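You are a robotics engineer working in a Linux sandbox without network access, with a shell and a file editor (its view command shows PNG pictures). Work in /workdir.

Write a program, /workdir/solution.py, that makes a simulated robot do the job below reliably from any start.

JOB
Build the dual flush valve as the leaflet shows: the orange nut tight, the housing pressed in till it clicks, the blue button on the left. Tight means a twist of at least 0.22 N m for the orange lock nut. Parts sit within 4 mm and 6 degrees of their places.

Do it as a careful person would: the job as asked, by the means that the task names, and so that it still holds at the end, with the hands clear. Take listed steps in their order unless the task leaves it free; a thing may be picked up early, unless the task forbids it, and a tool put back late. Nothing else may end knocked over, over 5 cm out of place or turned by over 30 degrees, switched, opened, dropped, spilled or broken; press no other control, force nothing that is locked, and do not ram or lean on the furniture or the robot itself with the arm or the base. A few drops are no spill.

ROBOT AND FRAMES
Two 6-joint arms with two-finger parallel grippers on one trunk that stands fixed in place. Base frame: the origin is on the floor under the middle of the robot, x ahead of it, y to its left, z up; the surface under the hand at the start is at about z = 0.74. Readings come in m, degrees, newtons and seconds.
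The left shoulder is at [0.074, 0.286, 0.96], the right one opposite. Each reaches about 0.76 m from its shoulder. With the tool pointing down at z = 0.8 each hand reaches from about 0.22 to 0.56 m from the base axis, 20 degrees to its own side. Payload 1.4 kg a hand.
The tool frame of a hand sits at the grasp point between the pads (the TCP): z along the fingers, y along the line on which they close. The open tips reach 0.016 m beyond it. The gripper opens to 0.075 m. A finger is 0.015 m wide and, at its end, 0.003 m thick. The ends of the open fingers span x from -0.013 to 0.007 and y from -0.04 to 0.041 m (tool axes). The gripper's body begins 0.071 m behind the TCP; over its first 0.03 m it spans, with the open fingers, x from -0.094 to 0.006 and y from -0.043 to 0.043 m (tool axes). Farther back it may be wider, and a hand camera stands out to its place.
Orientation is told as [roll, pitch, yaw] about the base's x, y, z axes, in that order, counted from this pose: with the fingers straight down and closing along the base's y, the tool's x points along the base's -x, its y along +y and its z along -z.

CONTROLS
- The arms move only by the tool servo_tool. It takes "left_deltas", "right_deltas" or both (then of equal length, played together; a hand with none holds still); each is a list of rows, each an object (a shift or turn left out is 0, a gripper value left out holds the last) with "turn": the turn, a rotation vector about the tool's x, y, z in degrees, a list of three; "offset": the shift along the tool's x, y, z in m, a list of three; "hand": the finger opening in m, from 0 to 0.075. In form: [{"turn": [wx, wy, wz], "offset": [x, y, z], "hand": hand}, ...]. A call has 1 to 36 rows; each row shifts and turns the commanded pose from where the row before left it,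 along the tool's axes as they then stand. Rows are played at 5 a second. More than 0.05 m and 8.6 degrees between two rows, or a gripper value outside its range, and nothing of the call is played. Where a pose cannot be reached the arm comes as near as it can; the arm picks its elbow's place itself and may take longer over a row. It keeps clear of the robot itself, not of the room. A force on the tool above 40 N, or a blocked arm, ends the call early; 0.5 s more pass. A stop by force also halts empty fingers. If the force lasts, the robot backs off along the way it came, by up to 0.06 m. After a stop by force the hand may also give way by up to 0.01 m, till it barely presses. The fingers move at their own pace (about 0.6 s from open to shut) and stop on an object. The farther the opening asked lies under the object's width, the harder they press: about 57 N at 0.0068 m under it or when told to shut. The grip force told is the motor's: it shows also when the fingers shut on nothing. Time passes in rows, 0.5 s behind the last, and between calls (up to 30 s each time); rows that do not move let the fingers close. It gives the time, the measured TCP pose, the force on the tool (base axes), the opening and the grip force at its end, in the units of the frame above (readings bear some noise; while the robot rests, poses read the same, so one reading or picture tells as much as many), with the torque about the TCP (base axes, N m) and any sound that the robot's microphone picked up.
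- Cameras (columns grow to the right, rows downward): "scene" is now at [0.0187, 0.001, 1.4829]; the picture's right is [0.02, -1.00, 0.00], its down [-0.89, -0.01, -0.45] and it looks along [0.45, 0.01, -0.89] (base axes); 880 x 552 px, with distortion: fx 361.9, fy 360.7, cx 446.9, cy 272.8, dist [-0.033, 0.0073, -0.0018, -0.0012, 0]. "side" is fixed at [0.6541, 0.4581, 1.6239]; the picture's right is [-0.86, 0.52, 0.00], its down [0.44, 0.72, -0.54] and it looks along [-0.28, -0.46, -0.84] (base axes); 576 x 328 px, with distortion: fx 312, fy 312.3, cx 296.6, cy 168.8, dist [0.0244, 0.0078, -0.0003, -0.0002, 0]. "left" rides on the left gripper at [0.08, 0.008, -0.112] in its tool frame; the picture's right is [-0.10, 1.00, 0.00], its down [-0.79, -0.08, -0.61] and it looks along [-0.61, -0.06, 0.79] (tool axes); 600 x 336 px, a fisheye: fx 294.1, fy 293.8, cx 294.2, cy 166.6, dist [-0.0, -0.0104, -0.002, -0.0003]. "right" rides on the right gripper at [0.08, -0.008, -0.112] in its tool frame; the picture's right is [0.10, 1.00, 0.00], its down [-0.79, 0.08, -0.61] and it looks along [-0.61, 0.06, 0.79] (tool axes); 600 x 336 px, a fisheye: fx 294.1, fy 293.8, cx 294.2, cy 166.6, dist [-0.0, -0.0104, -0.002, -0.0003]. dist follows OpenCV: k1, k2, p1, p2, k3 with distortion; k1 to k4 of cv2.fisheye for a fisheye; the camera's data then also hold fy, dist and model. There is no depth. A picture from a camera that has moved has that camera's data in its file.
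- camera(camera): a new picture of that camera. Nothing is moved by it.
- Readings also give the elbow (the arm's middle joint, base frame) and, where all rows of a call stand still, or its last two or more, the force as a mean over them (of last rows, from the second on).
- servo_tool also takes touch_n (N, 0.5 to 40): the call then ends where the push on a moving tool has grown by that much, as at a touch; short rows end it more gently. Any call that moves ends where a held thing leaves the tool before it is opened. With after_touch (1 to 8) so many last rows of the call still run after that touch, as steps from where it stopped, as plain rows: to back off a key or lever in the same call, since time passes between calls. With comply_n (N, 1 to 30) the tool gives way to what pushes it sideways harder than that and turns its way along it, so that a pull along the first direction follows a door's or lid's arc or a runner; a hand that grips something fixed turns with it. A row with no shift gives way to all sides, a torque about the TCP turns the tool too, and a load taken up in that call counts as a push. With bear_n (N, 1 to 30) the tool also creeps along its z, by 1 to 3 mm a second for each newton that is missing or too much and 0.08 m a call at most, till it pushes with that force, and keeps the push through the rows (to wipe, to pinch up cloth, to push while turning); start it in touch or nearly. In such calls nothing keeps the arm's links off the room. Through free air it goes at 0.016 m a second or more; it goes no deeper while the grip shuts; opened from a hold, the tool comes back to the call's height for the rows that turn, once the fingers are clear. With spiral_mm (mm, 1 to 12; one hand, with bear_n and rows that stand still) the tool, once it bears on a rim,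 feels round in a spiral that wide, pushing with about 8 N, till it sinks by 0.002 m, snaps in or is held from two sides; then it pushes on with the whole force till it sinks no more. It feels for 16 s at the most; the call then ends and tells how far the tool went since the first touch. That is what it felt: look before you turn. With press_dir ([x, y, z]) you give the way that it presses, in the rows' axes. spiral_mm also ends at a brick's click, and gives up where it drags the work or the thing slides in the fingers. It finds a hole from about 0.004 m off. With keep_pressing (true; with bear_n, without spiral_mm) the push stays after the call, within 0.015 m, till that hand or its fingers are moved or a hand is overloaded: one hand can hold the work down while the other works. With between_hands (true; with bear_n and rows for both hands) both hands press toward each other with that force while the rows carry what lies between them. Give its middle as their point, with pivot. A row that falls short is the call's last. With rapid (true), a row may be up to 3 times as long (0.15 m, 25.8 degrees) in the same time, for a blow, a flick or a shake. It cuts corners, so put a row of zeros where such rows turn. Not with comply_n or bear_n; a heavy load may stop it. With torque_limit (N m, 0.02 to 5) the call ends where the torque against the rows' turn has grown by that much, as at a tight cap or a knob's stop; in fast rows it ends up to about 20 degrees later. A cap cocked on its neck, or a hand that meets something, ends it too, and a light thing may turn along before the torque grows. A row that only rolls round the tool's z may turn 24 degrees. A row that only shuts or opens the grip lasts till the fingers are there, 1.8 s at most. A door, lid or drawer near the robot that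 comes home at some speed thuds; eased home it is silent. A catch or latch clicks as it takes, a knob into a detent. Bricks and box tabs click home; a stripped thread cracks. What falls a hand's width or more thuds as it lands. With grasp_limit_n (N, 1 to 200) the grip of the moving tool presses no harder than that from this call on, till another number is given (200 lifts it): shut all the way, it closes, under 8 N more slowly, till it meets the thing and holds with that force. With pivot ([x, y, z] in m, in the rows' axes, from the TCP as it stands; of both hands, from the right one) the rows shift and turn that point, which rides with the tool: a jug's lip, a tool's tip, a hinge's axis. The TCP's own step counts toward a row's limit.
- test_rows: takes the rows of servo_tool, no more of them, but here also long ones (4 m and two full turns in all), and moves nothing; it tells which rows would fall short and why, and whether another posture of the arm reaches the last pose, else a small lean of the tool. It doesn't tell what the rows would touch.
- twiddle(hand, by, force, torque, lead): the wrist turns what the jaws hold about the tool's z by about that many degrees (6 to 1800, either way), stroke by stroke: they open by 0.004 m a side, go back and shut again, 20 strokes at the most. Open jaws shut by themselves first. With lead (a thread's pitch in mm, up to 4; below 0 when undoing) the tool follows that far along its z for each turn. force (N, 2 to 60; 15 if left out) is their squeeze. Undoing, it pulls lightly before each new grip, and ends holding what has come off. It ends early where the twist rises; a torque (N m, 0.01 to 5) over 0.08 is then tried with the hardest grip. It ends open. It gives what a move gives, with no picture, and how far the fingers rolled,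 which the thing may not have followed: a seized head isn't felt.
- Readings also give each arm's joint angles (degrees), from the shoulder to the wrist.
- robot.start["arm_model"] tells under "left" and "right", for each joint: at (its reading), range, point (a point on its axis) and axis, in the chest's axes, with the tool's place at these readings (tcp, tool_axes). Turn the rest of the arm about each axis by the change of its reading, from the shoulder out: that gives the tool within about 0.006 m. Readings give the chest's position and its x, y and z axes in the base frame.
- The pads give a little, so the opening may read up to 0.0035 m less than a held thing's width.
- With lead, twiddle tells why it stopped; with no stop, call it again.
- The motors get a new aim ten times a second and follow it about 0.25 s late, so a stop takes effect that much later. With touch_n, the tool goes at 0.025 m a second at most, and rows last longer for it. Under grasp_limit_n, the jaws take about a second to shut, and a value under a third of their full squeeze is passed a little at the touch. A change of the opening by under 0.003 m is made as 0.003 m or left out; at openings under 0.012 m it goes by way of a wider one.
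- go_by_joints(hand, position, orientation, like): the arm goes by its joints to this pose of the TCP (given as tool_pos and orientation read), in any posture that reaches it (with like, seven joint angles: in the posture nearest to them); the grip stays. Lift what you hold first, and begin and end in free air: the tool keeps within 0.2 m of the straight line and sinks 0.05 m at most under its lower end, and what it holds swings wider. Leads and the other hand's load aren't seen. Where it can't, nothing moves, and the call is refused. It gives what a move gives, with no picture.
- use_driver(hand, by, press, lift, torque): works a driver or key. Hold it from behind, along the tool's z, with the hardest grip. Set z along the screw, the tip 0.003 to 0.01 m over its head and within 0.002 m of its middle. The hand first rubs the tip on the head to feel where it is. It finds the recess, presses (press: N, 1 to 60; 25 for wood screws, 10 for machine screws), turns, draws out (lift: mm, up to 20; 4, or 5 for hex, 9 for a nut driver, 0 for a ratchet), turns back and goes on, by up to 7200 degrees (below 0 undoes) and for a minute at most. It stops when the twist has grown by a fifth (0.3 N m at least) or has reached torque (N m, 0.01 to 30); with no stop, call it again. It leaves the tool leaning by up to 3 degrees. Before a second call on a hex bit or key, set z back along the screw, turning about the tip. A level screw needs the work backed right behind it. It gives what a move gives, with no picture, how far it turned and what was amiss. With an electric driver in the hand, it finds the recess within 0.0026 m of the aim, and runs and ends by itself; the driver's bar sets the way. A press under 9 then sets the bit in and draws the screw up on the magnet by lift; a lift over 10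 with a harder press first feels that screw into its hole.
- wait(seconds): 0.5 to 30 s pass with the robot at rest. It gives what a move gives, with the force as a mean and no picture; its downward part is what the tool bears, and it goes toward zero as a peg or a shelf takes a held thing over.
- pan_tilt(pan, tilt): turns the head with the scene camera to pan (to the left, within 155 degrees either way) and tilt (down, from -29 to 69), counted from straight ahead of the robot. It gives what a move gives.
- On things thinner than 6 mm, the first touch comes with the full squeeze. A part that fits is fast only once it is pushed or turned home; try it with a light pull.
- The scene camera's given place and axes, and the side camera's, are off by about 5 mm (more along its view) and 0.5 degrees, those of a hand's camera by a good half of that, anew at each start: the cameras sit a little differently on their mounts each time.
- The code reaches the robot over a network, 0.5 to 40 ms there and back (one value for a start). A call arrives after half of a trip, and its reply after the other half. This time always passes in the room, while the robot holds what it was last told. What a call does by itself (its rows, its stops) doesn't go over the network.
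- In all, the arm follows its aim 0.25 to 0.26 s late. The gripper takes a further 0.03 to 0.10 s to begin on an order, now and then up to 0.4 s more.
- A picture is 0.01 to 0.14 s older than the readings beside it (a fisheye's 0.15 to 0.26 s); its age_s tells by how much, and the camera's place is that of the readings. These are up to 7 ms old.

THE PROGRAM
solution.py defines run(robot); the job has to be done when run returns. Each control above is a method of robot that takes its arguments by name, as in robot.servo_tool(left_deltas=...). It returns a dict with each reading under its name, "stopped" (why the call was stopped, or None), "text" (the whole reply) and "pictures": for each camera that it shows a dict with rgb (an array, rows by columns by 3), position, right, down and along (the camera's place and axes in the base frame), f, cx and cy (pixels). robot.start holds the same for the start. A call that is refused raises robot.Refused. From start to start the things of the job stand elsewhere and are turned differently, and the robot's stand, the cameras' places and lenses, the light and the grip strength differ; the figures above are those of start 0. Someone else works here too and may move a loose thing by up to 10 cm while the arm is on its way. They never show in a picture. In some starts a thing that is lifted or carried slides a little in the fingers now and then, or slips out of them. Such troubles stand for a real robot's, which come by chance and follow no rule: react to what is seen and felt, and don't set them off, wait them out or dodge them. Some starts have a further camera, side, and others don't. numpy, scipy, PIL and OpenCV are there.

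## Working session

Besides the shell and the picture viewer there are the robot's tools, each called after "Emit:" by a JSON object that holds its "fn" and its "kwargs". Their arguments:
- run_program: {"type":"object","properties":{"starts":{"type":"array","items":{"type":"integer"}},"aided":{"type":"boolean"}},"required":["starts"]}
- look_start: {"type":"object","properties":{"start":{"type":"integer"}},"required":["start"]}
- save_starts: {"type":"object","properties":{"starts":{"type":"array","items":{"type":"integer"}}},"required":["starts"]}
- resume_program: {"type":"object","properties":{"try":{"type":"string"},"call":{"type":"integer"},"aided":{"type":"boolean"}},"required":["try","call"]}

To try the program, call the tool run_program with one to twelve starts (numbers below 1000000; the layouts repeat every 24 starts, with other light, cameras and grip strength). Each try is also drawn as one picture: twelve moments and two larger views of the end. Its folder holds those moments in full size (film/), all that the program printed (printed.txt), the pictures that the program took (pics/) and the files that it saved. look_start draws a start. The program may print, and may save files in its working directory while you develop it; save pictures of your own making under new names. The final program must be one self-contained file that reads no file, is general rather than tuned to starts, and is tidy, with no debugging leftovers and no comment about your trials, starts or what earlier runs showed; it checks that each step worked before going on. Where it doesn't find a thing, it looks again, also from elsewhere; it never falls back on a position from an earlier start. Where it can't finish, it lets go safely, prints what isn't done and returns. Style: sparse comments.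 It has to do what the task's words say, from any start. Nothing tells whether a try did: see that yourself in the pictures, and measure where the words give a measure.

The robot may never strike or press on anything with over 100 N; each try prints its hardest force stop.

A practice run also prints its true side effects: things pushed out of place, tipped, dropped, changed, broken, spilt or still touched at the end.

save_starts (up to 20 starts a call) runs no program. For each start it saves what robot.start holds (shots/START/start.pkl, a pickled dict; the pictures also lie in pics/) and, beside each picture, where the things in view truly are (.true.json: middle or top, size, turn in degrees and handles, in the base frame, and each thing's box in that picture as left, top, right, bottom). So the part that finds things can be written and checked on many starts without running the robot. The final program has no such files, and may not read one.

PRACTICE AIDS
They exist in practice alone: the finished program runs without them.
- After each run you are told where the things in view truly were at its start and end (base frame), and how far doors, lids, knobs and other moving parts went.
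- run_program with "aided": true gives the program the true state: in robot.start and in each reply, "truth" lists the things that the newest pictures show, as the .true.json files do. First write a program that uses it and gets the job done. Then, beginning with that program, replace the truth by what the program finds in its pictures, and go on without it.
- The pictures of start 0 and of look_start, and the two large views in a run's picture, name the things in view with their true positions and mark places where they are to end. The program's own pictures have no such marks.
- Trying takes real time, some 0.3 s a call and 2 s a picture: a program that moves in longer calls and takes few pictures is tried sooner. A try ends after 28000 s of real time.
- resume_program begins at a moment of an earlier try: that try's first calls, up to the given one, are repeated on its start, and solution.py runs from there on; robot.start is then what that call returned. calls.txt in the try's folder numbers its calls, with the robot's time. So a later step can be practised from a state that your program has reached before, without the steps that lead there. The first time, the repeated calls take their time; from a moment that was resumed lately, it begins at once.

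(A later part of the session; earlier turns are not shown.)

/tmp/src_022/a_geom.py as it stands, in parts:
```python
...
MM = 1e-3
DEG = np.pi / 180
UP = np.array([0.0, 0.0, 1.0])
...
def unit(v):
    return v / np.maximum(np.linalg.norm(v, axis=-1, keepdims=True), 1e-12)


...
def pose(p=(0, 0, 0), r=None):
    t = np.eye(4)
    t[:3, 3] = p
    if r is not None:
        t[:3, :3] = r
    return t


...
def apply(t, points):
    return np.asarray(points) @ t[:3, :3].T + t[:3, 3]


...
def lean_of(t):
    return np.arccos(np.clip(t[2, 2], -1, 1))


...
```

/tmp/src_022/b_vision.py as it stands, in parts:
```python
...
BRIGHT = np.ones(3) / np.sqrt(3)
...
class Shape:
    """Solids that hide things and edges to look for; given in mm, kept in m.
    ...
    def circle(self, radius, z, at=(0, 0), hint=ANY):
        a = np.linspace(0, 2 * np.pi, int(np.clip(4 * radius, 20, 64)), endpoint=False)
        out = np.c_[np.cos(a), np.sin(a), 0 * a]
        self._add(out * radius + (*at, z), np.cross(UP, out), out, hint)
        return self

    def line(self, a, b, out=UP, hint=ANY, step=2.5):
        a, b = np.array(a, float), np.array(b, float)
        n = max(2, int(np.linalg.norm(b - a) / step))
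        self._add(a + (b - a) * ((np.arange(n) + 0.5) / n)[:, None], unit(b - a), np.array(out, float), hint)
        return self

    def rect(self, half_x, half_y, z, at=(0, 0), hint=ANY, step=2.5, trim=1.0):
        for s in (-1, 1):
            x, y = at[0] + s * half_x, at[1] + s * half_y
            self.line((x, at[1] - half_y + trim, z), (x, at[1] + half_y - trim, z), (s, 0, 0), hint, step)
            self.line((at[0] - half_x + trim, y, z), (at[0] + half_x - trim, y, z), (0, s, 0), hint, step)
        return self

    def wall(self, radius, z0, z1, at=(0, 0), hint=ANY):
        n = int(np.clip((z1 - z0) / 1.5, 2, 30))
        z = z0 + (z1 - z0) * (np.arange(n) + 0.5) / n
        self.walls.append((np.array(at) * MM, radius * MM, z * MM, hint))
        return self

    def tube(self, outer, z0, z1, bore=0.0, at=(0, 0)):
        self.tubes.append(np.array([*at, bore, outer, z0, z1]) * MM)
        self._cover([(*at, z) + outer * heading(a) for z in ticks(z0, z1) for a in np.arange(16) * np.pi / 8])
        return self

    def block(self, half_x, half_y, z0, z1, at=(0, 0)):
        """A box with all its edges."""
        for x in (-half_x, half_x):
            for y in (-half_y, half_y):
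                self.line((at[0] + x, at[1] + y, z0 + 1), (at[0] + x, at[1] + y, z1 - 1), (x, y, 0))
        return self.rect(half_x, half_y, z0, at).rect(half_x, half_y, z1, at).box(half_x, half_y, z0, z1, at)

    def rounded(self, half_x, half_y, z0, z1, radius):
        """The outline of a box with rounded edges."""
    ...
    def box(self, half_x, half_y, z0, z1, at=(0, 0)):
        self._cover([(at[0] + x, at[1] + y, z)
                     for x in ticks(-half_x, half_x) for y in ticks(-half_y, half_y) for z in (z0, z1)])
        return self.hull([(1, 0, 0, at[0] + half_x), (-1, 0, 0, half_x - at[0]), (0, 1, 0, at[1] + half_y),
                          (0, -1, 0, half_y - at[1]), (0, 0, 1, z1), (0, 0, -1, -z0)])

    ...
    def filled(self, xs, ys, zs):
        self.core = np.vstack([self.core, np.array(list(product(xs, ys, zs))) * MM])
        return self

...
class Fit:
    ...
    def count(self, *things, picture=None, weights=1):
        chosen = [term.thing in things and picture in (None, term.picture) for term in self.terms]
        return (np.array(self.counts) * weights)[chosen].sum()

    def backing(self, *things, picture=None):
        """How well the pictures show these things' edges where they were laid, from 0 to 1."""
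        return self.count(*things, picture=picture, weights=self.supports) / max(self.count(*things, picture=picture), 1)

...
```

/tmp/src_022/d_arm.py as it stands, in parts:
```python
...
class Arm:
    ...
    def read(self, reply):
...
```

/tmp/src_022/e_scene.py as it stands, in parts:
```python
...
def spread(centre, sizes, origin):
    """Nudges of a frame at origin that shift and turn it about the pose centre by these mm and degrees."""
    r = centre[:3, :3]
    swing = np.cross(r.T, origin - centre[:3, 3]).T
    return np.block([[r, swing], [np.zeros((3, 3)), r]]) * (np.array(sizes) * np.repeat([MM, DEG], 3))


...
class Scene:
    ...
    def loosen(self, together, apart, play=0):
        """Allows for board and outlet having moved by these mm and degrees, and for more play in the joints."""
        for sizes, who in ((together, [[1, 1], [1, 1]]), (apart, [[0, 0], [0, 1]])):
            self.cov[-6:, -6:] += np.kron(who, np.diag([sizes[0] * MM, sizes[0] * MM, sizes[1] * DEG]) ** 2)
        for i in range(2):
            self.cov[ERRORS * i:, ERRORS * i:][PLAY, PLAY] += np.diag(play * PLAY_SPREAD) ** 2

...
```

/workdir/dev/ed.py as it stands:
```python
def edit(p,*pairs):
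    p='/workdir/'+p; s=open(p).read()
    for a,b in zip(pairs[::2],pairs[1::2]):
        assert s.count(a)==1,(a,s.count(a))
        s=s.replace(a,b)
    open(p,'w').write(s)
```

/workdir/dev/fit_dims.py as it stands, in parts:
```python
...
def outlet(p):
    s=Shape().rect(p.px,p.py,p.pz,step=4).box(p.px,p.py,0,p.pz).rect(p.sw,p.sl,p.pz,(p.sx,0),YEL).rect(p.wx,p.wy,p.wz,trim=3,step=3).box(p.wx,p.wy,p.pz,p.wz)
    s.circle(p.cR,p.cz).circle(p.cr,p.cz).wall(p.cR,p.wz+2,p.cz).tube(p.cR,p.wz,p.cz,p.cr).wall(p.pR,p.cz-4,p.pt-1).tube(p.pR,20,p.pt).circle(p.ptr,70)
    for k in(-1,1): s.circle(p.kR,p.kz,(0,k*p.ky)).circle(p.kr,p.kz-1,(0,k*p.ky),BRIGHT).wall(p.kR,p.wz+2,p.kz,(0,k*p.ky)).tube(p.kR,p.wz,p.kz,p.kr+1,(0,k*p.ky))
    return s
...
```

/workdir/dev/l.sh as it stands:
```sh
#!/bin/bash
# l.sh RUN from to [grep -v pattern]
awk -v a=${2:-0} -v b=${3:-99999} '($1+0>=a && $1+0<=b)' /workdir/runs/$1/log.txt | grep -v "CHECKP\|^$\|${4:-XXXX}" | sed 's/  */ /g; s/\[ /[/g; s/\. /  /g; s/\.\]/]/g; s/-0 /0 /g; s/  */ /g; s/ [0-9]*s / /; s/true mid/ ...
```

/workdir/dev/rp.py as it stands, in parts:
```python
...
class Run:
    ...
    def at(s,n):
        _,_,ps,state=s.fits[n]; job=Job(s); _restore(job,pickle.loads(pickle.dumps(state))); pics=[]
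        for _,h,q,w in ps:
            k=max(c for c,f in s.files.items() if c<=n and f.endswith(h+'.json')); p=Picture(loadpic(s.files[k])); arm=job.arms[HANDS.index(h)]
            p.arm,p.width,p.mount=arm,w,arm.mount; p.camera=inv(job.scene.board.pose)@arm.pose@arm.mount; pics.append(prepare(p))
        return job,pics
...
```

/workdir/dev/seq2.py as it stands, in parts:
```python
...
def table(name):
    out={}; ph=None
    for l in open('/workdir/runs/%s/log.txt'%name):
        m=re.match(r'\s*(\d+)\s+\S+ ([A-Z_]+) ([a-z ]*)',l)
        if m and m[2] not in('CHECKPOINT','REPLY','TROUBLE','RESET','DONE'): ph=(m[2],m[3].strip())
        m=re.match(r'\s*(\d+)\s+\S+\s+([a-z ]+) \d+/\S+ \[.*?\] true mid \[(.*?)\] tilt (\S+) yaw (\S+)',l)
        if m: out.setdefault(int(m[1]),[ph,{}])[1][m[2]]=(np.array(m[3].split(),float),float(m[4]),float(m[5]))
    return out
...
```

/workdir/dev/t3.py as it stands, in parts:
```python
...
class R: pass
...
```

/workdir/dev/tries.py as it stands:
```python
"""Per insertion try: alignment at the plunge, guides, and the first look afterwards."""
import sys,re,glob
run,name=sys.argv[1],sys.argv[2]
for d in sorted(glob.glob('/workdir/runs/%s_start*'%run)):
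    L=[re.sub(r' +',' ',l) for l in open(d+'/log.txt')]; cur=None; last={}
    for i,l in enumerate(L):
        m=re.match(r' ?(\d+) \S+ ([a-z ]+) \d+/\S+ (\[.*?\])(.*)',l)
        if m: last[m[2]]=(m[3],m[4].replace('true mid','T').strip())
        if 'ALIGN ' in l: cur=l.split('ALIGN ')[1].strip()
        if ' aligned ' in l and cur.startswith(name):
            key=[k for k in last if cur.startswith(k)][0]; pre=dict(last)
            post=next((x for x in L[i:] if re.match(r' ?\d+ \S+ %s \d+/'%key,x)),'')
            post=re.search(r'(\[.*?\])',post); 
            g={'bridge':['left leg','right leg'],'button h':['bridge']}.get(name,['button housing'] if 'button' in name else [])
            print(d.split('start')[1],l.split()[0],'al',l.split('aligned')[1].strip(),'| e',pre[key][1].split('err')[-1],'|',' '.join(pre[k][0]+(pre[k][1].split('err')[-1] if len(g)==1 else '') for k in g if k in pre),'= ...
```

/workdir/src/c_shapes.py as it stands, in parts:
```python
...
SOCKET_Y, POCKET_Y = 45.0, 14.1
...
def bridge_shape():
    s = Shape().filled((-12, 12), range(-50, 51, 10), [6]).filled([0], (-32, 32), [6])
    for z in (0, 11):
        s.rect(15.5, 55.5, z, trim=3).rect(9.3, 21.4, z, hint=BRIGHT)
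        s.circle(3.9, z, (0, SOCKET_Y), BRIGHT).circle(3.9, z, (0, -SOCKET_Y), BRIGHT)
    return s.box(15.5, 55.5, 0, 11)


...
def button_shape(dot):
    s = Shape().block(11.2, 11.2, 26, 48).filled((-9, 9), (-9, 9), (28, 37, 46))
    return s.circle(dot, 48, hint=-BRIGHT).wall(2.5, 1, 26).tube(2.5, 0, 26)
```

View /tmp/a.png

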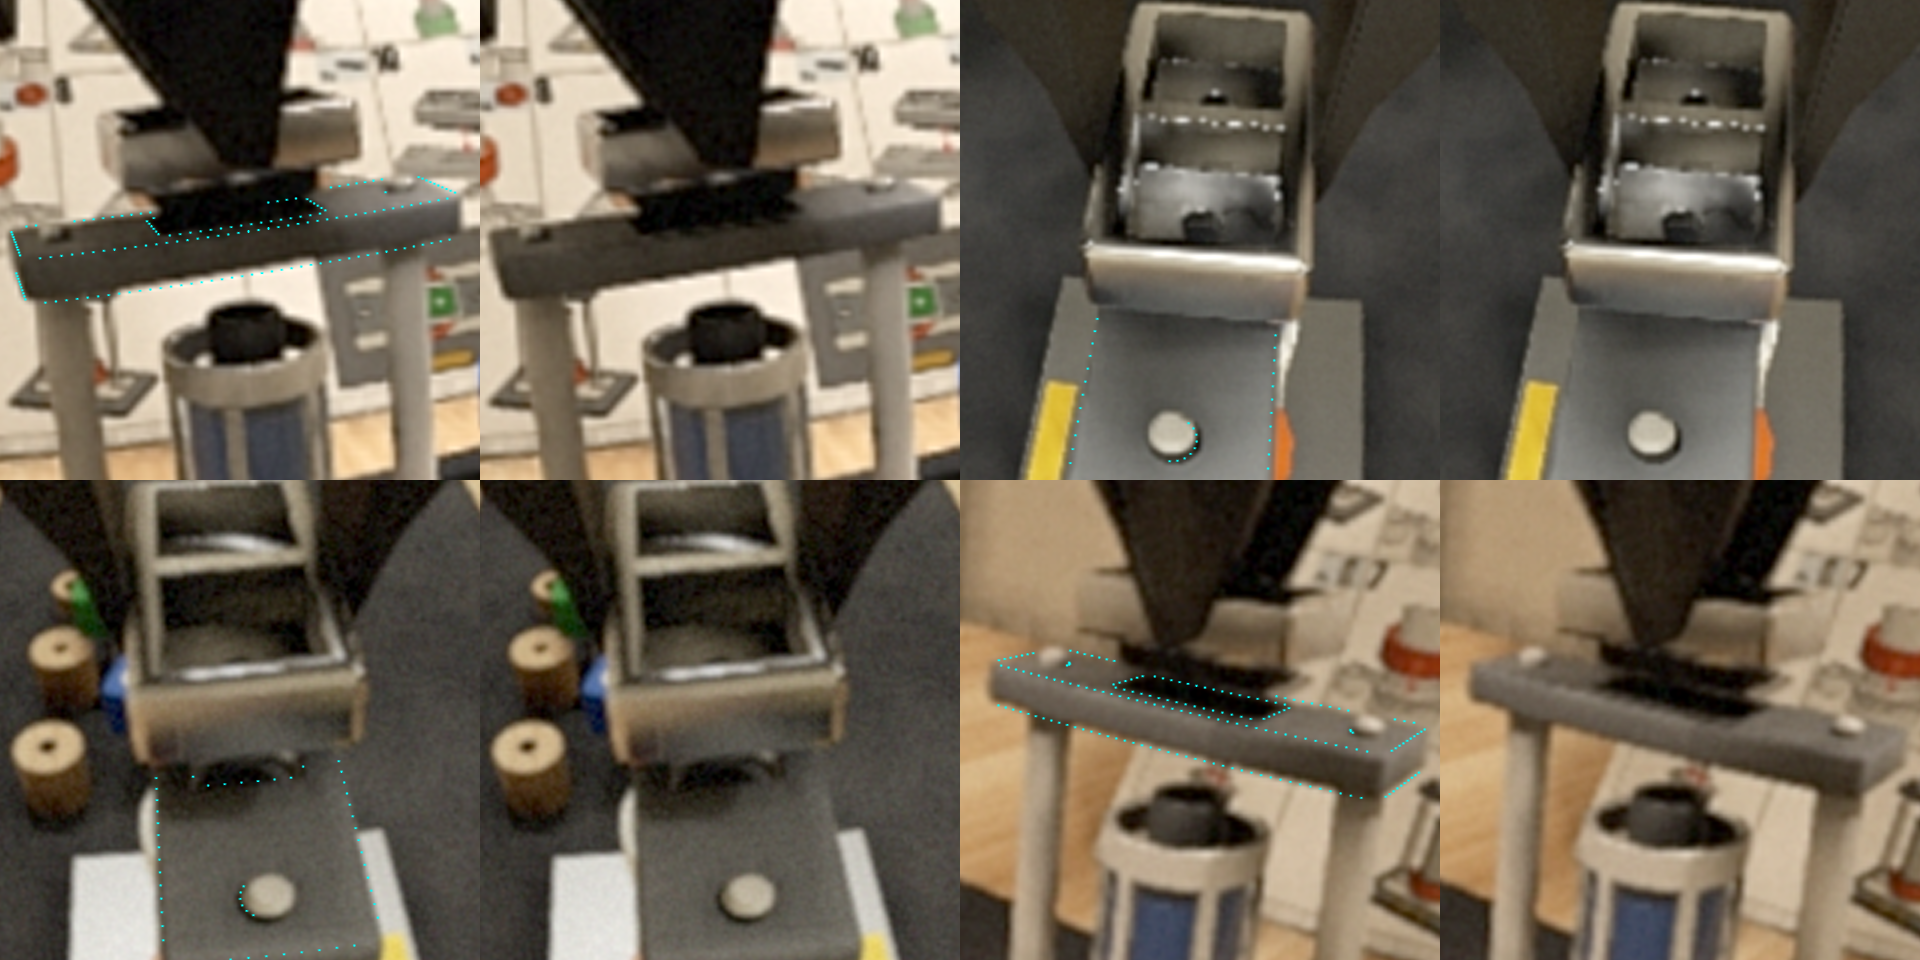

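```bash
cd /workdir && for s in 28 29 37 41 24 42; do n=$(python dev/tries.py 022 bridge | awk -v s=$s '$1==s{print $2}' | head -1); echo "== $s $n"; grep "PICK bridge" runs/022_start$s/log.txt | tail -1 | cut -c12-; W=130 dev/l.sh 022_start$s $((n)) $((n+5)) 'settle\|wide\|fit \|leg \|PLUNGE\|DRIVE' ; done
```

```text
== 28 736
PICK bridge right [[ 0.48 -0.42  0.77] az 33 t 40] 0.0320
 736 bridge 358/0.49/0.44 [1.6 0.4 158.9 0.2 -0.1 178.4] T [2 0 164] tilt 2 yaw -92.0 err [-0.3 0.4 0.4]
 736 aligned [0.3 -0.2 3.9 0.1 0.2 0.5]
 738 plunged [3 1.5 154.6 0.2 0.1 178.5] F [-0.4 0.1 4.5]
 739 g [2.1 1.1 4.2 0.2 -0.5 -0.1] [3.1 1.6 155.4 -0.5 -0.2 178.4] F [10.7 1.6 2.1] push 0
 740 g [2.9 1 2.7 0.2 -1 0 ] [4 1.5 154.6 -1 -0.2 178.4] F [8 0.9 4.4] push 3
 741 g [-1.9 2.4 -2.9 0.4 0.4 0.2] [-0.9 2.8 148.2 0.5 -0.4 178.7] F [-1.2 -1.4 6.1] push 6
== 29 728
PICK bridge right [[ 0.58 -0.21  0.77] az -77 t 50] 0.0320
 728 bridge 355/0.46/0.43 [0.5 0.2 160.4 -0.6 0.6 179.8] T [0 -1 165] tilt 0 yaw 91.0 err [0.5 1.2 0.9]
 728 aligned [0.5 -0.4 5.4 -0.6 -0.6 0 ]
 730 plunged [1.7 1.8 153.6 -0.4 0.8 179.8] F [-8.1 -6.2 0.2]
 731 g [1.1 2.3 5.7 0.8 -0.5 0.1] [1.2 2.7 155.9 -0.5 -0.8 -179.9] F [11.4 9.2 2.8] push 0
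 732 g [1.2 0.2 0 -0.2 -0.1 -0.2] [1.3 0.6 152.4 -0.1 0.2 179.7] F [-6.3 -3.6 3.2] push 3
 733 g [2 3.1 11 1.4 -1.1 0.3] [2.1 3.1 154.4 -1.1 -1.4 -179.7] F [9 8 2.7] push 0
== 37 678
PICK bridge left [[ 0.36 -0.17  0.77] az -54 t 20] 0.0320
 678 bridge 359/0.50/0.50 [-0.3 -0.3 161.4 -0.1 0 -2.6] T [-1 -1 166] tilt 2 yaw -93.0 err [0.7 0.7 0.9]
 678 aligned [0.9 -1 6.4 0 -0.1 0 ]
 680 plunged [-1.6 0.8 154.1 0.7 -0.7 -2.7] F [-4.7 3.3 2.2]
 681 g [2.6 -2.6 3.9 -0.6 -1 -0.2] [1.7 -2.1 154.5 -1 0.6 -2 ] F [7.7 -4.8 2 ] push 0
 682 g [1.3 -1.9 1.3 -0.5 -0.6 0 ] [0.4 -1.4 152.3 -0.6 0.5 -1.9] F [-0.4 0.6 4.7] push 3
 683 g [7.1 -6.7 7 -1.7 -1.7 0.1] [6.8 -6.5 150.3 -1.7 1.7 -0.4] F [1.5 -0.4 7.5] push 3
== 41 758
PICK bridge right [[ 0.37 -0.02  0.77] az 108 t 30] 0.0320
 758 bridge 350/0.50/0.49 [0.2 0.7 160.1 0 0.9 0.1] T [0 1 165] tilt 3 yaw 90.0 err [0.2 -0.2 0.6]
 758 aligned [0.6 -0.3 5.1 -0.9 0 0.4]
 760 plunged [3.2 3.3 154.9 -0.3 0.8 -0.2] F [-2.5 -0.9 2.4]
 761 g [3.2 0.3 5.4 0 -0.7 -0.1] [2.9 1.2 156.9 -0.7 0 -0.3] F [11.2 4.5 2.8] push 0
 762 g [2.2 -0.8 2.3 -0.2 -0.7 0 ] [1.9 0.2 155.7 -0.7 0.2 -0.3] F [7.8 4 4 ] push 3
 763 g [1 -1.3 1.1 -0.3 -0.5 0.1] [0.7 -0.4 153.3 -0.5 0.3 -0.2] F [2.4 1.6 9.8] push 6
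== 24 762
PICK bridge right [[ 0.38 -0.33  0.77] az 41 t 40] 0.0320
 762 bridge 348/0.55/0.46 [-0.5 0.3 158.4 -0.8 -0.7 -178.1] T [-1 0 164] tilt 2 yaw 92.0 err [0.4 0.2 -0.1]
 762 aligned [0.9 0.5 3.4 0.7 -0.8 -0.6]
 763 plunged [0 0.6 150.7 -0.1 -0.4 -178 ] F [-4.3 -2 -0.2]
 764 g [-0.3 1.7 0.8 0.3 0 0.4] [-1 1.6 148 0 -0.3 -178.4] F [0.7 -0.1 2.8] push 0
 765 g [0 0.9 -0.1 0.1 -0.2 0.3] [-0.4 0.9 144.4 -0.2 -0.1 -179 ] F [1.8 0.7 2.4] push 0
 766 g [0.3 0.7 1.2 0 0 0 ] [0.3 0.7 142.1 0 0 -179.9] F [2 -0.6 1.9] push 0
 767 g [2.8 2 3.3 0.3 -0.6 0 ] [2.8 2 142 -0.6 -0.3 -180 ] F [1.9 -0.1 4.1] push 0
== 42 747
PICK bridge right [[ 0.53 -0.27  0.76] az 10 t 53] 0.0320
 747 aligned [0.4 0.2 5.3 -1.2 2.4 0.3]
 748 plunged [-0.5 0.6 150.4 3.5 1.8 179.5] F [-10.2 -6.5 -1.2]
 749 g [-0.6 -1.6 -2.5 -0.4 0.7 -0.2] [-0.3 -1.3 144.4 0.7 0.4 179.5] F [10.1 8.4 -0.2] push 0
 750 g [0.7 1.4 3.2 0.4 -0.1 -0.3] [0.7 1.4 144.1 -0.1 -0.4 179.7] F [10.7 7.5 1.6] push 0
 751 g [0.5 0.1 0.5 0 0.1 -0.3] [0.5 0.1 141.1 0.1 0 179.7] F [1.4 1 6.7] push 3
 752 g [0.4 0.5 3.1 0.1 0 -0.3] [0.4 0.5 140.7 0 -0.1 179.7] F [1.2 1.6 6.6] push 3
```

```bash
cd /workdir && cat > /tmp/r3.py <<'EOF'
exec(open('/workdir/dev/seq2.py').read())
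def make(P):
    hx,hy,z0,z1,r,sx,sy,hr,sz=P
    s=Shape().filled((-12,12),range(-50,51,10),[6]).filled([0],(-32,32),[6])
    if r>0: s.rounded(hx,hy,z0,z1,r)
    else:
        for z in (z0,z1): s.rect(hx,hy,z,trim=3)
    for z in (z0+sz,z1-sz):
        s.rect(sx,sy,z,hint=BRIGHT); s.circle(hr,z,(0,45),BRIGHT).circle(hr,z,(0,-45),BRIGHT)
    k=0.3*r
    return s.box(hx-k,hy-k,z0+max(k,sz),z1-max(k,sz))
cases=[]
for s in sys.argv[1:]:
    name='022_start'+s; R=Run(name); T=table(name)
    for ph,k in ((('PICK','bridge right'),1),(('PICK','bridge left'),1),(('ALIGN','bridge'),1),(('ALIGN','button housing'),1)):
        ns=[n for n,(p,t) in T.items() if p==ph and n in R.fits and 'bridge' in t]
        if len(ns)>1: n=ns[1]; job,pics=R.at(n); cases.append((s,n,ph[0],job,pics,T[n][1]['bridge']))
print(len(cases))
def score(P,verbose=False):
    sh=make(P); tot=[]; 
    for s,n,ph,job,pics,t in cases:
        p=job.parts[8]; p.shape=sh; sc=job.scene
        fit=sc.fit(pics,{p:spread(p.pose@pose(sh.middle),(1,1,1,3,2,1),p.pose[:3,3])},6)
        w=inv(fit.poses[sc.outlet])@fit.poses[p]
        tot.append((fit.backing(p),fit.count(p),lean_of(w)/DEG-t[1],*(apply(w,np.array([0,0,5.5*MM]))/MM-t[0])))
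    a=np.array(tot)
    if verbose: print('  back %.3f n %.0f tilt err %.2f pos rms %s'%(a[:,0].mean(),a[:,1].mean(),np.sqrt((a[:,2]**2).mean()),np.sqrt((a[:,3:]**2).mean(0))),flush=True)
    return a[:,0].mean()
P=np.array([15.5,55.5,0,11,0,9.3,21.4,3.9,0]); score(P,1)
P=np.array([16,56,0,11,2,9.3,21.4,3.9,0.]); best=score(P,1)
for step in (0.6,0.3):
    for i in range(9):
        for d in (1,-1):
            while True:
                Q=P.copy(); Q[i]+=d*step; v=score(Q)
                if v>best+0.0005 and Q[8]>=0: P,best=Q,v
                else: break
    print(P); score(P,1)
EOF
time (python /tmp/r3.py 24 26 27 29 31 > /tmp/o1 2>&1 &  python /tmp/r3.py 42 43 44 47 41 > /tmp/o2 2>&1; wait); cat /tmp/o1 /tmp/o2
```

```text
16
  back 0.536 n 281 tilt err 1.34 pos rms [2.57 2.   0.85]
  back 0.612 n 318 tilt err 0.75 pos rms [2.5  1.56 0.73]
[16.  56.   0.  11.   2.   9.3 21.4  3.9  0. ]
  back 0.612 n 318 tilt err 0.75 pos rms [2.5  1.56 0.73]
[16.  56.   0.  11.   2.   9.3 21.4  3.9  0. ]
  back 0.612 n 318 tilt err 0.75 pos rms [2.5  1.56 0.73]
15
  back 0.541 n 285 tilt err 1.20 pos rms [0.74 1.05 0.89]
  back 0.612 n 321 tilt err 0.72 pos rms [0.71 0.9  0.76]
[16.  56.   0.  11.   2.   9.3 21.4  3.9  0. ]
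  back 0.612 n 321 tilt err 0.72 pos rms [0.71 0.9  0.76]
[16.  56.   0.  11.   2.   9.3 21.4  3.9  0. ]
  back 0.612 n 321 tilt err 0.72 pos rms [0.71 0.9  0.76]
real	1m31.736s
user	2m54.249s
sys	0m0.679s
```

```bash
cd /workdir && python - <<'EOF'
exec(open('dev/ed.py').read())
edit('src/c_shapes.py','''    s = Shape().filled((-12, 12), range(-50, 51, 10), [6]).filled([0], (-32, 32), [6])
    for z in (0, 11):
        s.rect(15.5, 55.5, z, trim=3).rect(9.3, 21.4, z, hint=BRIGHT)
        s.circle(3.9, z, (0, SOCKET_Y), BRIGHT).circle(3.9, z, (0, -SOCKET_Y), BRIGHT)
    return s.box(15.5, 55.5, 0, 11)''','''    s = Shape().rounded(16, 56, 0, 11, 2).filled((-12, 12), range(-50, 51, 10), [6]).filled([0], (-32, 32), [6])
    for z in (0, 11):
        s.rect(9.3, 21.4, z, hint=BRIGHT).circle(3.9, z, (0, SOCKET_Y), BRIGHT).circle(3.9, z, (0, -SOCKET_Y), BRIGHT)
    return s.box(15.4, 55.4, 0.2, 10.8)''')
EOF
cat > /tmp/r4.py <<'EOF'
exec(open('/workdir/dev/seq2.py').read())
def make(P,dot):
    h,z0,z1,r,d1,d2,st=P
    s=Shape().filled((-9,9),(-9,9),(28,37,46))
    if r>0: k=0.3*r; s.rounded(h,h,z0,z1,r).box(h-k,h-k,z0+k,z1-k)
    else: s.block(h,h,z0,z1)
    return s.circle((d1,d2)[dot],z1,hint=-BRIGHT).wall(st,1,z0).tube(st,0,z0)
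cases=[]
for s in sys.argv[1:]:
    name='022_start'+s; R=Run(name); T=table(name)
    for i,b in enumerate(('blue button','green button')):
      for ph in (('PICK',b+' right'),('PICK',b+' left'),('ALIGN',b)):
        ns=[n for n,(p,t) in T.items() if p==ph and n in R.fits and b in t]
        if len(ns)>1: n=ns[1]; job,pics=R.at(n); cases.append((s,n,i,job,pics,T[n][1][b]))
print(len(cases))
def score(P,verbose=False):
    shs=[make(P,0),make(P,1)]; tot=[]; 
    for s,n,i,job,pics,t in cases:
        p=job.parts[10+i]; p.shape=sh=shs[i]; sc=job.scene
        fit=sc.fit(pics,{p:spread(p.pose@pose((0,0,.037)),(1,1,1,3,3,2),p.pose[:3,3])},10)
        w=inv(fit.poses[sc.outlet])@fit.poses[p]
        tot.append((fit.backing(p),fit.count(p),lean_of(w)/DEG-t[1],*(apply(w,np.array([0,0,24*MM]))/MM-t[0])))
    a=np.array(tot)
    if verbose: print('  back %.3f n %.0f tilt err %.2f pos rms %s'%(a[:,0].mean(),a[:,1].mean(),np.sqrt((a[:,2]**2).mean()),np.sqrt((a[:,3:]**2).mean(0))),flush=True)
    return a[:,0].mean()
P=np.array([11.2,26,48,0,6.5,3.5,2.5]); score(P,1)
P=np.array([11.5,26,48,2,6.5,3.5,2.5]); best=score(P,1)
for step in (0.6,0.3):
    for i in range(len(P)):
        for d in (1,-1):
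            while True:
                Q=P.copy(); Q[i]+=d*step; v=score(Q)
                if v>best+0.0005: P,best=Q,v
                else: break
    print(P); score(P,1)
EOF
time (python /tmp/r4.py 24 26 27 42 > /tmp/o1 2>&1 &  python /tmp/r4.py 43 44 47 > /tmp/o2 2>&1; wait); cat /tmp/o1 /tmp/o2
```

```text
17
  back 0.535 n 129 tilt err 0.98 pos rms [1.64 0.73 0.49]
  back 0.598 n 131 tilt err 0.80 pos rms [1.63 0.69 0.43]
[11.5 26.  48.   2.   6.5  3.5  2.5]
  back 0.598 n 131 tilt err 0.80 pos rms [1.63 0.69 0.43]
[11.5 26.  48.   2.   6.5  3.5  2.5]
  back 0.598 n 131 tilt err 0.80 pos rms [1.63 0.69 0.43]
14
  back 0.559 n 121 tilt err 1.02 pos rms [0.57 0.54 0.65]
  back 0.639 n 124 tilt err 0.55 pos rms [0.49 0.47 0.61]
[11.5 26.  48.   2.   6.5  3.5  2.5]
  back 0.639 n 124 tilt err 0.55 pos rms [0.49 0.47 0.61]
[11.5 25.7 48.   2.3  6.5  3.5  2.5]
  back 0.647 n 122 tilt err 0.50 pos rms [0.47 0.45 0.68]
real	1m15.053s
user	2m15.352s
sys	0m0.331s
```

```bash
cd /workdir && python - <<'EOF'
exec(open('dev/ed.py').read())
edit('src/c_shapes.py','''    s = Shape().block(11.2, 11.2, 26, 48).filled((-9, 9), (-9, 9), (28, 37, 46))''','''    s = Shape().rounded(11.5, 11.5, 26, 48, 2.1).box(10.9, 10.9, 26.6, 47.8).filled((-9, 9), (-9, 9), (28, 37, 46))''')
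edit('src/b_vision.py','''    def block(self, half_x, half_y, z0, z1, at=(0, 0)):
        """A box with all its edges."""
        for x in (-half_x, half_x):
            for y in (-half_y, half_y):
                self.line((at[0] + x, at[1] + y, z0 + 1), (at[0] + x, at[1] + y, z1 - 1), (x, y, 0))
        return self.rect(half_x, half_y, z0, at).rect(half_x, half_y, z1, at).box(half_x, half_y, z0, z1, at)

''','')
EOF
cat > /tmp/r5.py <<'EOF'
exec(open('/workdir/dev/seq2.py').read())
def rounded(self, half_x, half_y, z0, z1, radius,step):
    half = np.array([half_x, half_y, (z1 - z0) / 2]) - radius
    for turn, signs in product(range(3), product((-1, 1), repeat=2)):
        along, *faces = np.roll(np.eye(3), turn, 0) * np.r_[1, signs][:, None]
        if faces[0][2]<0 or faces[1][2]<0: continue
        for share in np.linspace(-1, 1, int(half @ along / step) + 1):
            point = half * (share * along + sum(faces)) + UP * (z0 + z1) / 2
            self.fillets.append(np.r_[point * MM, along, faces[0], faces[1], radius * MM])
    return self
def make(P):
    hx,hy,z1,r,wx,wy,wz,wr,sx,sw,sl,sz=P
    s=Shape()
    if r: rounded(s,hx,hy,0,z1,r,2).box(hx-.3*r,hy-.3*r,0,z1-.3*r)
    else: s.rect(hx,hy,z1,step=4).box(hx,hy,0,z1)
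    s.rect(sw, sl, sz, (sx,0), -unit(np.array([1, 0.8, -1.8])))
    if wr: rounded(s,wx,wy,11.6,wz,wr,1.5).box(wx-.3*wr,wy-.3*wr,11.6,wz-.3*wr)
    else: s.rect(wx,wy,wz, trim=3, step=3).box(wx,wy, 11.6, wz)
    s.circle(25, 35.5).circle(19, 35.5).wall(25, 19, 35.5).tube(25, 17.2, 35.5, 19).tube(19, 17.2, 28)
    s.wall(6, 31.5, 67).circle(4.2, 70).tube(6, 20, 68.5)
    for at in ((0, SOCKET_Y), (0, -SOCKET_Y)):
        s.circle(10, 34.8, at).circle(6.2, 33.8, at, BRIGHT).wall(10, 19, 34.8, at).tube(10, 17.2, 34.8, 7.2, at)
    return s
cases=[]
for s in sys.argv[1:]:
    name='022_start'+s; R=Run(name); T=table(name)
    for b in ('red seal','overflow tube','left leg','right leg'):
        ns=[n for n,(p,t) in T.items() if p==('ALIGN',b) and n in R.fits]
        if len(ns)>1: n=ns[0]; job,pics=R.at(n); job.scene.loosen((1,.3),(1,.5),2); cases.append((s,n,job,pics))
print(len(cases))
def score(P,verbose=False):
    sh=make(P); tot=[]; 
    for s,n,job,pics in cases:
        sc=job.scene; sc.outlet.shape=sh
        fit=sc.fit(pics,{},0); tot.append((fit.backing(sc.outlet),fit.count(sc.outlet)))
    a=np.array(tot)
    if verbose: print('  back %.3f n %.0f'%(a[:,0].mean(),a[:,1].mean()),flush=True)
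    return a[:,0].mean()
P=np.array([55,75,11.6,0,27,56.1,17.2,0,-46.7,5.2,30,11.6]); score(P,1)
P=np.array([55,75,12,2,27.5,56.5,18,2,-46.7,5.2,30,11.6]); best=score(P,1)
for step in (0.6,0.3):
    for i in range(len(P)):
        for d in (1,-1):
            while True:
                Q=P.copy(); Q[i]+=d*step; v=score(Q)
                if v>best+0.0005: P,best=Q,v
                else: break
    print(P); score(P,1)
EOF
time (python /tmp/r5.py 24 26 27 42 > /tmp/o1 2>&1 &  python /tmp/r5.py 43 44 47 41 > /tmp/o2 2>&1; wait); cat /tmp/o1 /tmp/o2
```

```text
16
  back 0.578 n 721
  back 0.533 n 602
[ 55.6  75.6  12.6   2.   27.5  56.5  18.6   2.6 -46.7   5.2  30.   11.6]
  back 0.574 n 528
[ 55.3  75.3  12.6   2.   27.2  56.2  18.9   2.6 -46.7   5.2  30.   11.6]
  back 0.585 n 527
16
  back 0.589 n 688
  back 0.553 n 572
[ 55.6  75.6  12.6   2.   27.5  56.5  18.6   2.6 -46.7   5.2  30.   11.6]
  back 0.587 n 506
[ 55.3  75.3  12.6   2.   27.2  56.5  18.9   2.6 -46.7   5.2  30.   11.6]
  back 0.596 n 506
real	2m6.109s
user	4m4.106s
sys	0m0.431s
```

```bash
cd /workdir && (python /tmp/r1.py 9 24 26 27 29 31 > /tmp/o1 2>&1 &  python /tmp/r1.py 9 42 43 44 47 > /tmp/o2 2>&1; wait); awk 'NR%2==1' /tmp/o1; tail -1 /tmp/o1; awk 'NR%2==1' /tmp/o2;  tail -1 /tmp/o2;  (python /tmp/r1.py 8 24 26 27 28 29 31 > /tmp/o1 2>&1 &  python /tmp/r1.py 8 37 41 42 43 44 47 > /tmp/o2 2>&1; wait); awk 'NR%4==1' /tmp/o1; tail -1 /tmp/o1; awk 'NR%4==1' /tmp/o2;  tail -1 /tmp/o2
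```

```text
24 802 loose 564 0.56 [-0.9 1.0 0.2] | rest -10 -0.01 [-0.9 1.0 0.2] | T [0.0 0.0] t0
24 809 loose 534 0.53 [-0.8 0.9 0.4] | rest -10 -0.01 [-0.6 0.8 0.3] | T [0.0 0.0] t0
24 824 loose 565 0.55 [-0.5 0.2 -0.0] | rest -7 -0.01 [-0.2 0.2 -0.1] | T [0.0 0.0] t0
24 835 loose 526 0.53 [-0.8 0.4 -0.3] | rest -8 -0.03 [-0.7 0.3 -0.3] | T [0.0 0.0] t0
26 794 loose 617 0.55 [0.4 -0.3 -0.3] | rest -3 +0.00 [0.5 -0.2 -0.3] | T [1.0 0.0] t0
26 801 loose 571 0.54 [-0.2 -0.9 0.1] | rest -4 -0.00 [-0.2 -0.7 -0.0] | T [1.0 0.0] t0
26 823 loose 572 0.56 [-1.1 0.6 0.2] | rest +0 -0.01 [-1.0 0.8 0.2] | T [-1.0 1.0] t0
27 828 loose 475 0.46 [-0.3 -0.5 -0.4] | rest -8 -0.02 [-0.5 -0.4 -0.4] | T [-1.0 0.0] t0
27 841 loose 448 0.53 [-0.1 -0.5 -0.6] | rest -10 -0.01 [-0.4 -0.4 -0.6] | T [-1.0 0.0] t0
27 855 loose 460 0.52 [-0.7 -0.3 -0.5] | rest -7 -0.01 [-1.0 -0.3 -0.5] | T [-1.0 0.0] t0
29 776 loose 464 0.57 [-0.1 -0.9 0.3] | rest -11 -0.03 [-0.3 -0.4 0.2] | T [0.0 0.0] t0
29 797 loose 433 0.58 [0.0 -0.7 0.1] | rest -12 -0.01 [-0.1 -0.6 0.1] | T [0.0 0.0] t0
29 810 loose 451 0.55 [-0.4 -0.6 -0.1] | rest -15 -0.00 [-0.4 -0.3 -0.2] | T [0.0 0.0] t0
31 771 loose 581 0.52 [-0.1 0.3 -0.1] | rest -3 -0.00 [-0.1 0.3 -0.1] | T [0.0 0.0] t0
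med [-0.31 -0.05 -0.09 -0.23  0.05 -0.1 ] rms [2.22 0.55 0.31 0.57 0.47 0.33]
med [-0.31 -0.05 -0.09 -0.23  0.05 -0.1 ] rms [2.22 0.55 0.31 0.57 0.47 0.33]
42 788 loose 577 0.53 [0.3 -0.2 -0.2] | rest -1 +0.00 [0.3 -0.3 -0.3] | T [0.0 0.0] t0
42 804 loose 507 0.42 [0.9 0.8 -1.3] | rest +1 -0.01 [0.9 0.4 -1.4] | T [0.0 0.0] t0
42 822 loose 510 0.42 [0.9 -0.8 -0.8] | rest +1 +0.01 [0.9 -0.7 -0.8] | T [0.0 0.0] t0
42 836 loose 517 0.44 [1.3 -0.8 -0.8] | rest -1 +0.01 [1.3 -0.7 -0.8] | T [1.0 0.0] t0
43 793 loose 572 0.59 [0.5 -0.7 0.9] | rest -7 -0.01 [0.4 -0.6 1.0] | T [0.0 0.0] t0
43 811 loose 522 0.59 [-0.0 -0.2 0.4] | rest -1 -0.01 [-0.2 -0.1 0.5] | T [0.0 0.0] t0
43 827 loose 512 0.57 [-1.0 -0.3 0.6] | rest +2 +0.00 [-1.0 -0.3 0.6] | T [0.0 0.0] t0
44 970 loose 533 0.54 [0.3 -0.6 -0.5] | rest +0 +0.00 [0.3 -0.6 -0.5] | T [0.0 -1.0] t0
44 979 loose 455 0.52 [-0.4 -0.9 -0.3] | rest +2 +0.02 [-0.4 -0.8 -0.4] | T [0.0 -1.0] t0
47 744 loose 513 0.60 [-0.3 0.4 0.2] | rest -4 -0.02 [-0.1 0.5 0.2] | T [0.0 0.0] t0
med [ 0.42 -0.23 -0.13  0.36 -0.25 -0.17] rms [0.71 0.5  0.71 0.7  0.44 0.72]
med [ 0.42 -0.23 -0.13  0.36 -0.25 -0.17] rms [0.71 0.5  0.71 0.7  0.44 0.72]
24 728 loose 514 0.52 [0.2 -0.1 0.9] | rest -1 -0.00 [0.1 -0.0 0.9] | T [0.0 45.0] t0 [0.0 -45.0] t0
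24 754 loose 516 0.53 [0.8 0.5 0.7] | rest -5 -0.01 [0.0 0.3 0.6] | T [0.0 45.0] t0 [0.0 -45.0] t0
26 748 loose 491 0.45 [-0.0 0.5 0.3] | rest -7 -0.02 [-0.7 0.5 0.3] | T [1.0 45.0] t0 [-2.0 -45.0] t0
27 728 loose 438 0.43 [1.2 -1.1 0.5] | rest -9 -0.06 [0.2 -0.6 0.5] | T [0.0 44.0] t0 [-1.0 -45.0] t0
29 709 loose 482 0.44 [-0.3 -0.2 1.0] | rest -4 -0.01 [-0.3 -0.3 0.9] | T [-2.0 45.0] t0 [1.0 -45.0] t0
31 675 loose 534 0.36 [0.7 -0.4 1.1] | rest +1 -0.00 [0.8 -0.4 0.7] | T [1.0 45.0] t0 [0.0 -44.0] t0
31 700 loose 538 0.34 [0.0 0.7 1.2] | rest -4 -0.01 [0.1 0.8 1.2] | T [1.0 45.0] t0 [0.0 -44.0] t0
med [ 0.29 -0.    0.68  0.07 -0.04  0.64] rms [0.67 0.47 0.8  0.42 0.39 0.75]
37 634 loose 416 0.37 [0.9 0.6 0.1] | rest -4 +0.00 [0.7 0.8 -0.0] | T [0.0 45.0] t0 [0.0 -45.0] t0
37 661 loose 448 0.47 [0.5 -0.1 1.0] | rest -7 -0.02 [0.0 0.0 1.0] | T [0.0 45.0] t0 [0.0 -45.0] t0
41 738 loose 429 0.30 [0.0 -0.3 0.9] | rest -8 -0.03 [-0.2 -0.1 0.8] | T [0.0 45.0] t0 [-1.0 -45.0] t0
42 690 loose 504 0.42 [-0.2 0.2 0.4] | rest -1 -0.01 [-0.2 0.1 0.4] | T [0.0 46.0] t0 [0.0 -44.0] t0
42 717 loose 509 0.50 [-0.2 0.4 1.3] | rest -5 -0.02 [0.3 0.4 1.2] | T [0.0 46.0] t0 [0.0 -44.0] t0
43 702 loose 472 0.41 [0.5 0.4 0.2] | rest -3 -0.01 [0.1 0.4 0.2] | T [1.0 45.0] t0 [0.0 -45.0] t0
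43 734 loose 452 0.42 [0.7 0.1 0.9] | rest -3 -0.00 [0.0 0.0 0.9] | T [1.0 45.0] t0 [0.0 -45.0] t0
44 925 loose 419 0.33 [-0.2 0.1 0.4] | rest -3 -0.01 [0.1 0.0 0.4] | T [1.0 45.0] t0 [0.0 -45.0] t0
47 691 loose 509 0.53 [0.4 0.3 0.7] | rest -11 -0.05 [0.2 0.3 0.7] | T [0.0 45.0] t0 [0.0 -45.0] t0
med [0.2  0.23 0.48 0.14 0.28 0.44] rms [0.55 0.42 0.66 0.37 0.45 0.61]
```

```bash
cd /workdir && cat dev/picks.py | head -30; python dev/picks.py 022 seal | cut -c1-170
```

```text
"""Errors at the last look before each grip, and the first looks in hand."""
import sys,re,glob,numpy as np
run=sys.argv[1]; pat=sys.argv[2] if len(sys.argv)>2 else ''
for d in sorted(glob.glob('/workdir/runs/%s_start*'%run)):
    L=[re.sub(r' +',' ',l.replace('[ ','[')).strip() for l in open(d+'/log.txt')]
    for i,l in enumerate(L):
        m=re.match(r'(\d+) \S+ PICK ([a-z ]+) (left|right) .*az (\S+) t (\S+)\]',l)
        if not m or not re.search(pat,m[2]): continue
        pre=[];post=[];grip=None
        for x in L[i+1:]:
            if 'PICK' in x or 'TROUBLE' in x and not grip: break
            if ' fingers ' in x and grip is None: grip=x.split('->')[1].split()[0]
            f=re.match(r'\d+ \S+ %s \d+/\S+/(\S+) .*tilt (\S+) .*err \[(.*)\]'%m[2],x)
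            if f: (post if grip else pre).append((float(f[1]),int(f[2]),np.array(f[3].split(),float)))
            if len(post)==2: break
        if not pre: continue
        a=np.radians(float(m[4])); R=np.array([[np.cos(a),np.sin(a),0],[-np.sin(a),np.cos(a),0],[0,0,1]])
        print(d.split('start')[1],m[1].rjust(4),m[2][:9].ljust(9),m[3][0],'az',m[4].rjust(4),'t',m[5].rjust(3),'tr %.2f'%pre[-1][0],'err',(R@pre[-1][2]).round(1),'w',grip,'|',' '.join('%.2f/%d'%p[:2] for p in post))
24   36 red seal  l az   -0 t  10 tr 0.53 err [-0.4  0.   0.6] w 19.0 | 0.54/1 0.47/2
26   36 red seal  l az  -45 t  20 tr 0.43 err [-0.5 -0.1  0.5] w 17.8 | 0.30/1 0.43/2
27   36 red seal  r az   75 t  10 tr 0.54 err [-0.3  0.3  0.8] w 18.0 | 0.36/1 0.34/3
28   36 red seal  r az   30 t  20 tr 0.57 err [-0.1 -0.3  0.3] w 18.7 | 0.38/1 0.43/1
29   36 red seal  l az    0 t  20 tr 0.49 err [-0.1  0.4  0.4] w 31.5 | 
29   48 red seal  l az  -30 t  20 tr 0.48 err [-0.4  0.7  0.5] w 19.0 | 0.45/0 0.42/2
31   36 red seal  l az   30 t  10 tr 0.52 err [-0.4  1.1  0.5] w 17.8 | 0.34/1 0.44/1
37   36 red seal  r az   60 t  10 tr 0.60 err [0.1 0.2 0.3] w 16.8 | 0.44/1 0.42/2
41   36 red seal  r az   30 t  10 tr 0.54 err [-0.7  0.2  0.6] w 17.0 | 0.35/1 0.40/1
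42   36 red seal  l az   15 t  10 tr 0.42 err [-0.3  0.9  0.7] w 19.0 | 0.35/1 0.38/2
43   36 red seal  l az  -45 t  20 tr 0.42 err [-0.6  0.   0.5] w 17.6 | 0.38/1 0.42/2
44   36 red seal  l az  -15 t  30 tr 0.51 err [-0.3  0.   0.5] w 27.0 | 
44   49 red seal  l az  -45 t  30 tr 0.54 err [-1.6  1.7  0.4] w 27.4 | 
44   59 red seal  l az   30 t  40 tr 0.43 err [-1.3 -0.2  0.8] w 26.2 | 0.30/1 0.34/6
44  175 red seal  r az   30 t  24 tr 0.41 err [0.  0.1 0.3] w 28.9 | 
44  191 red seal  r az    0 t  21 tr 0.43 err [ 0.3  0.1 -0.2] w 33.8 | 
44  207 red seal  r az   60 t  24 tr 0.37 err [ 1.   0.8 -0.4] w 33.4 | 
44  218 red seal  r az  -30 t  20 tr 0.44 err [ 0.3 -0.2 -0.3] w 23.2 | 0.45/5 0.39/5
47   36 red seal  r az   60 t  10 tr 0.56 err [-0.2  0.3  0.3] w None | 
47   53 red seal  l az  -45 t  10 tr 0.54 err [-1.4  0.4  0.3] w 17.9 | 0.38/1 0.42/2
```

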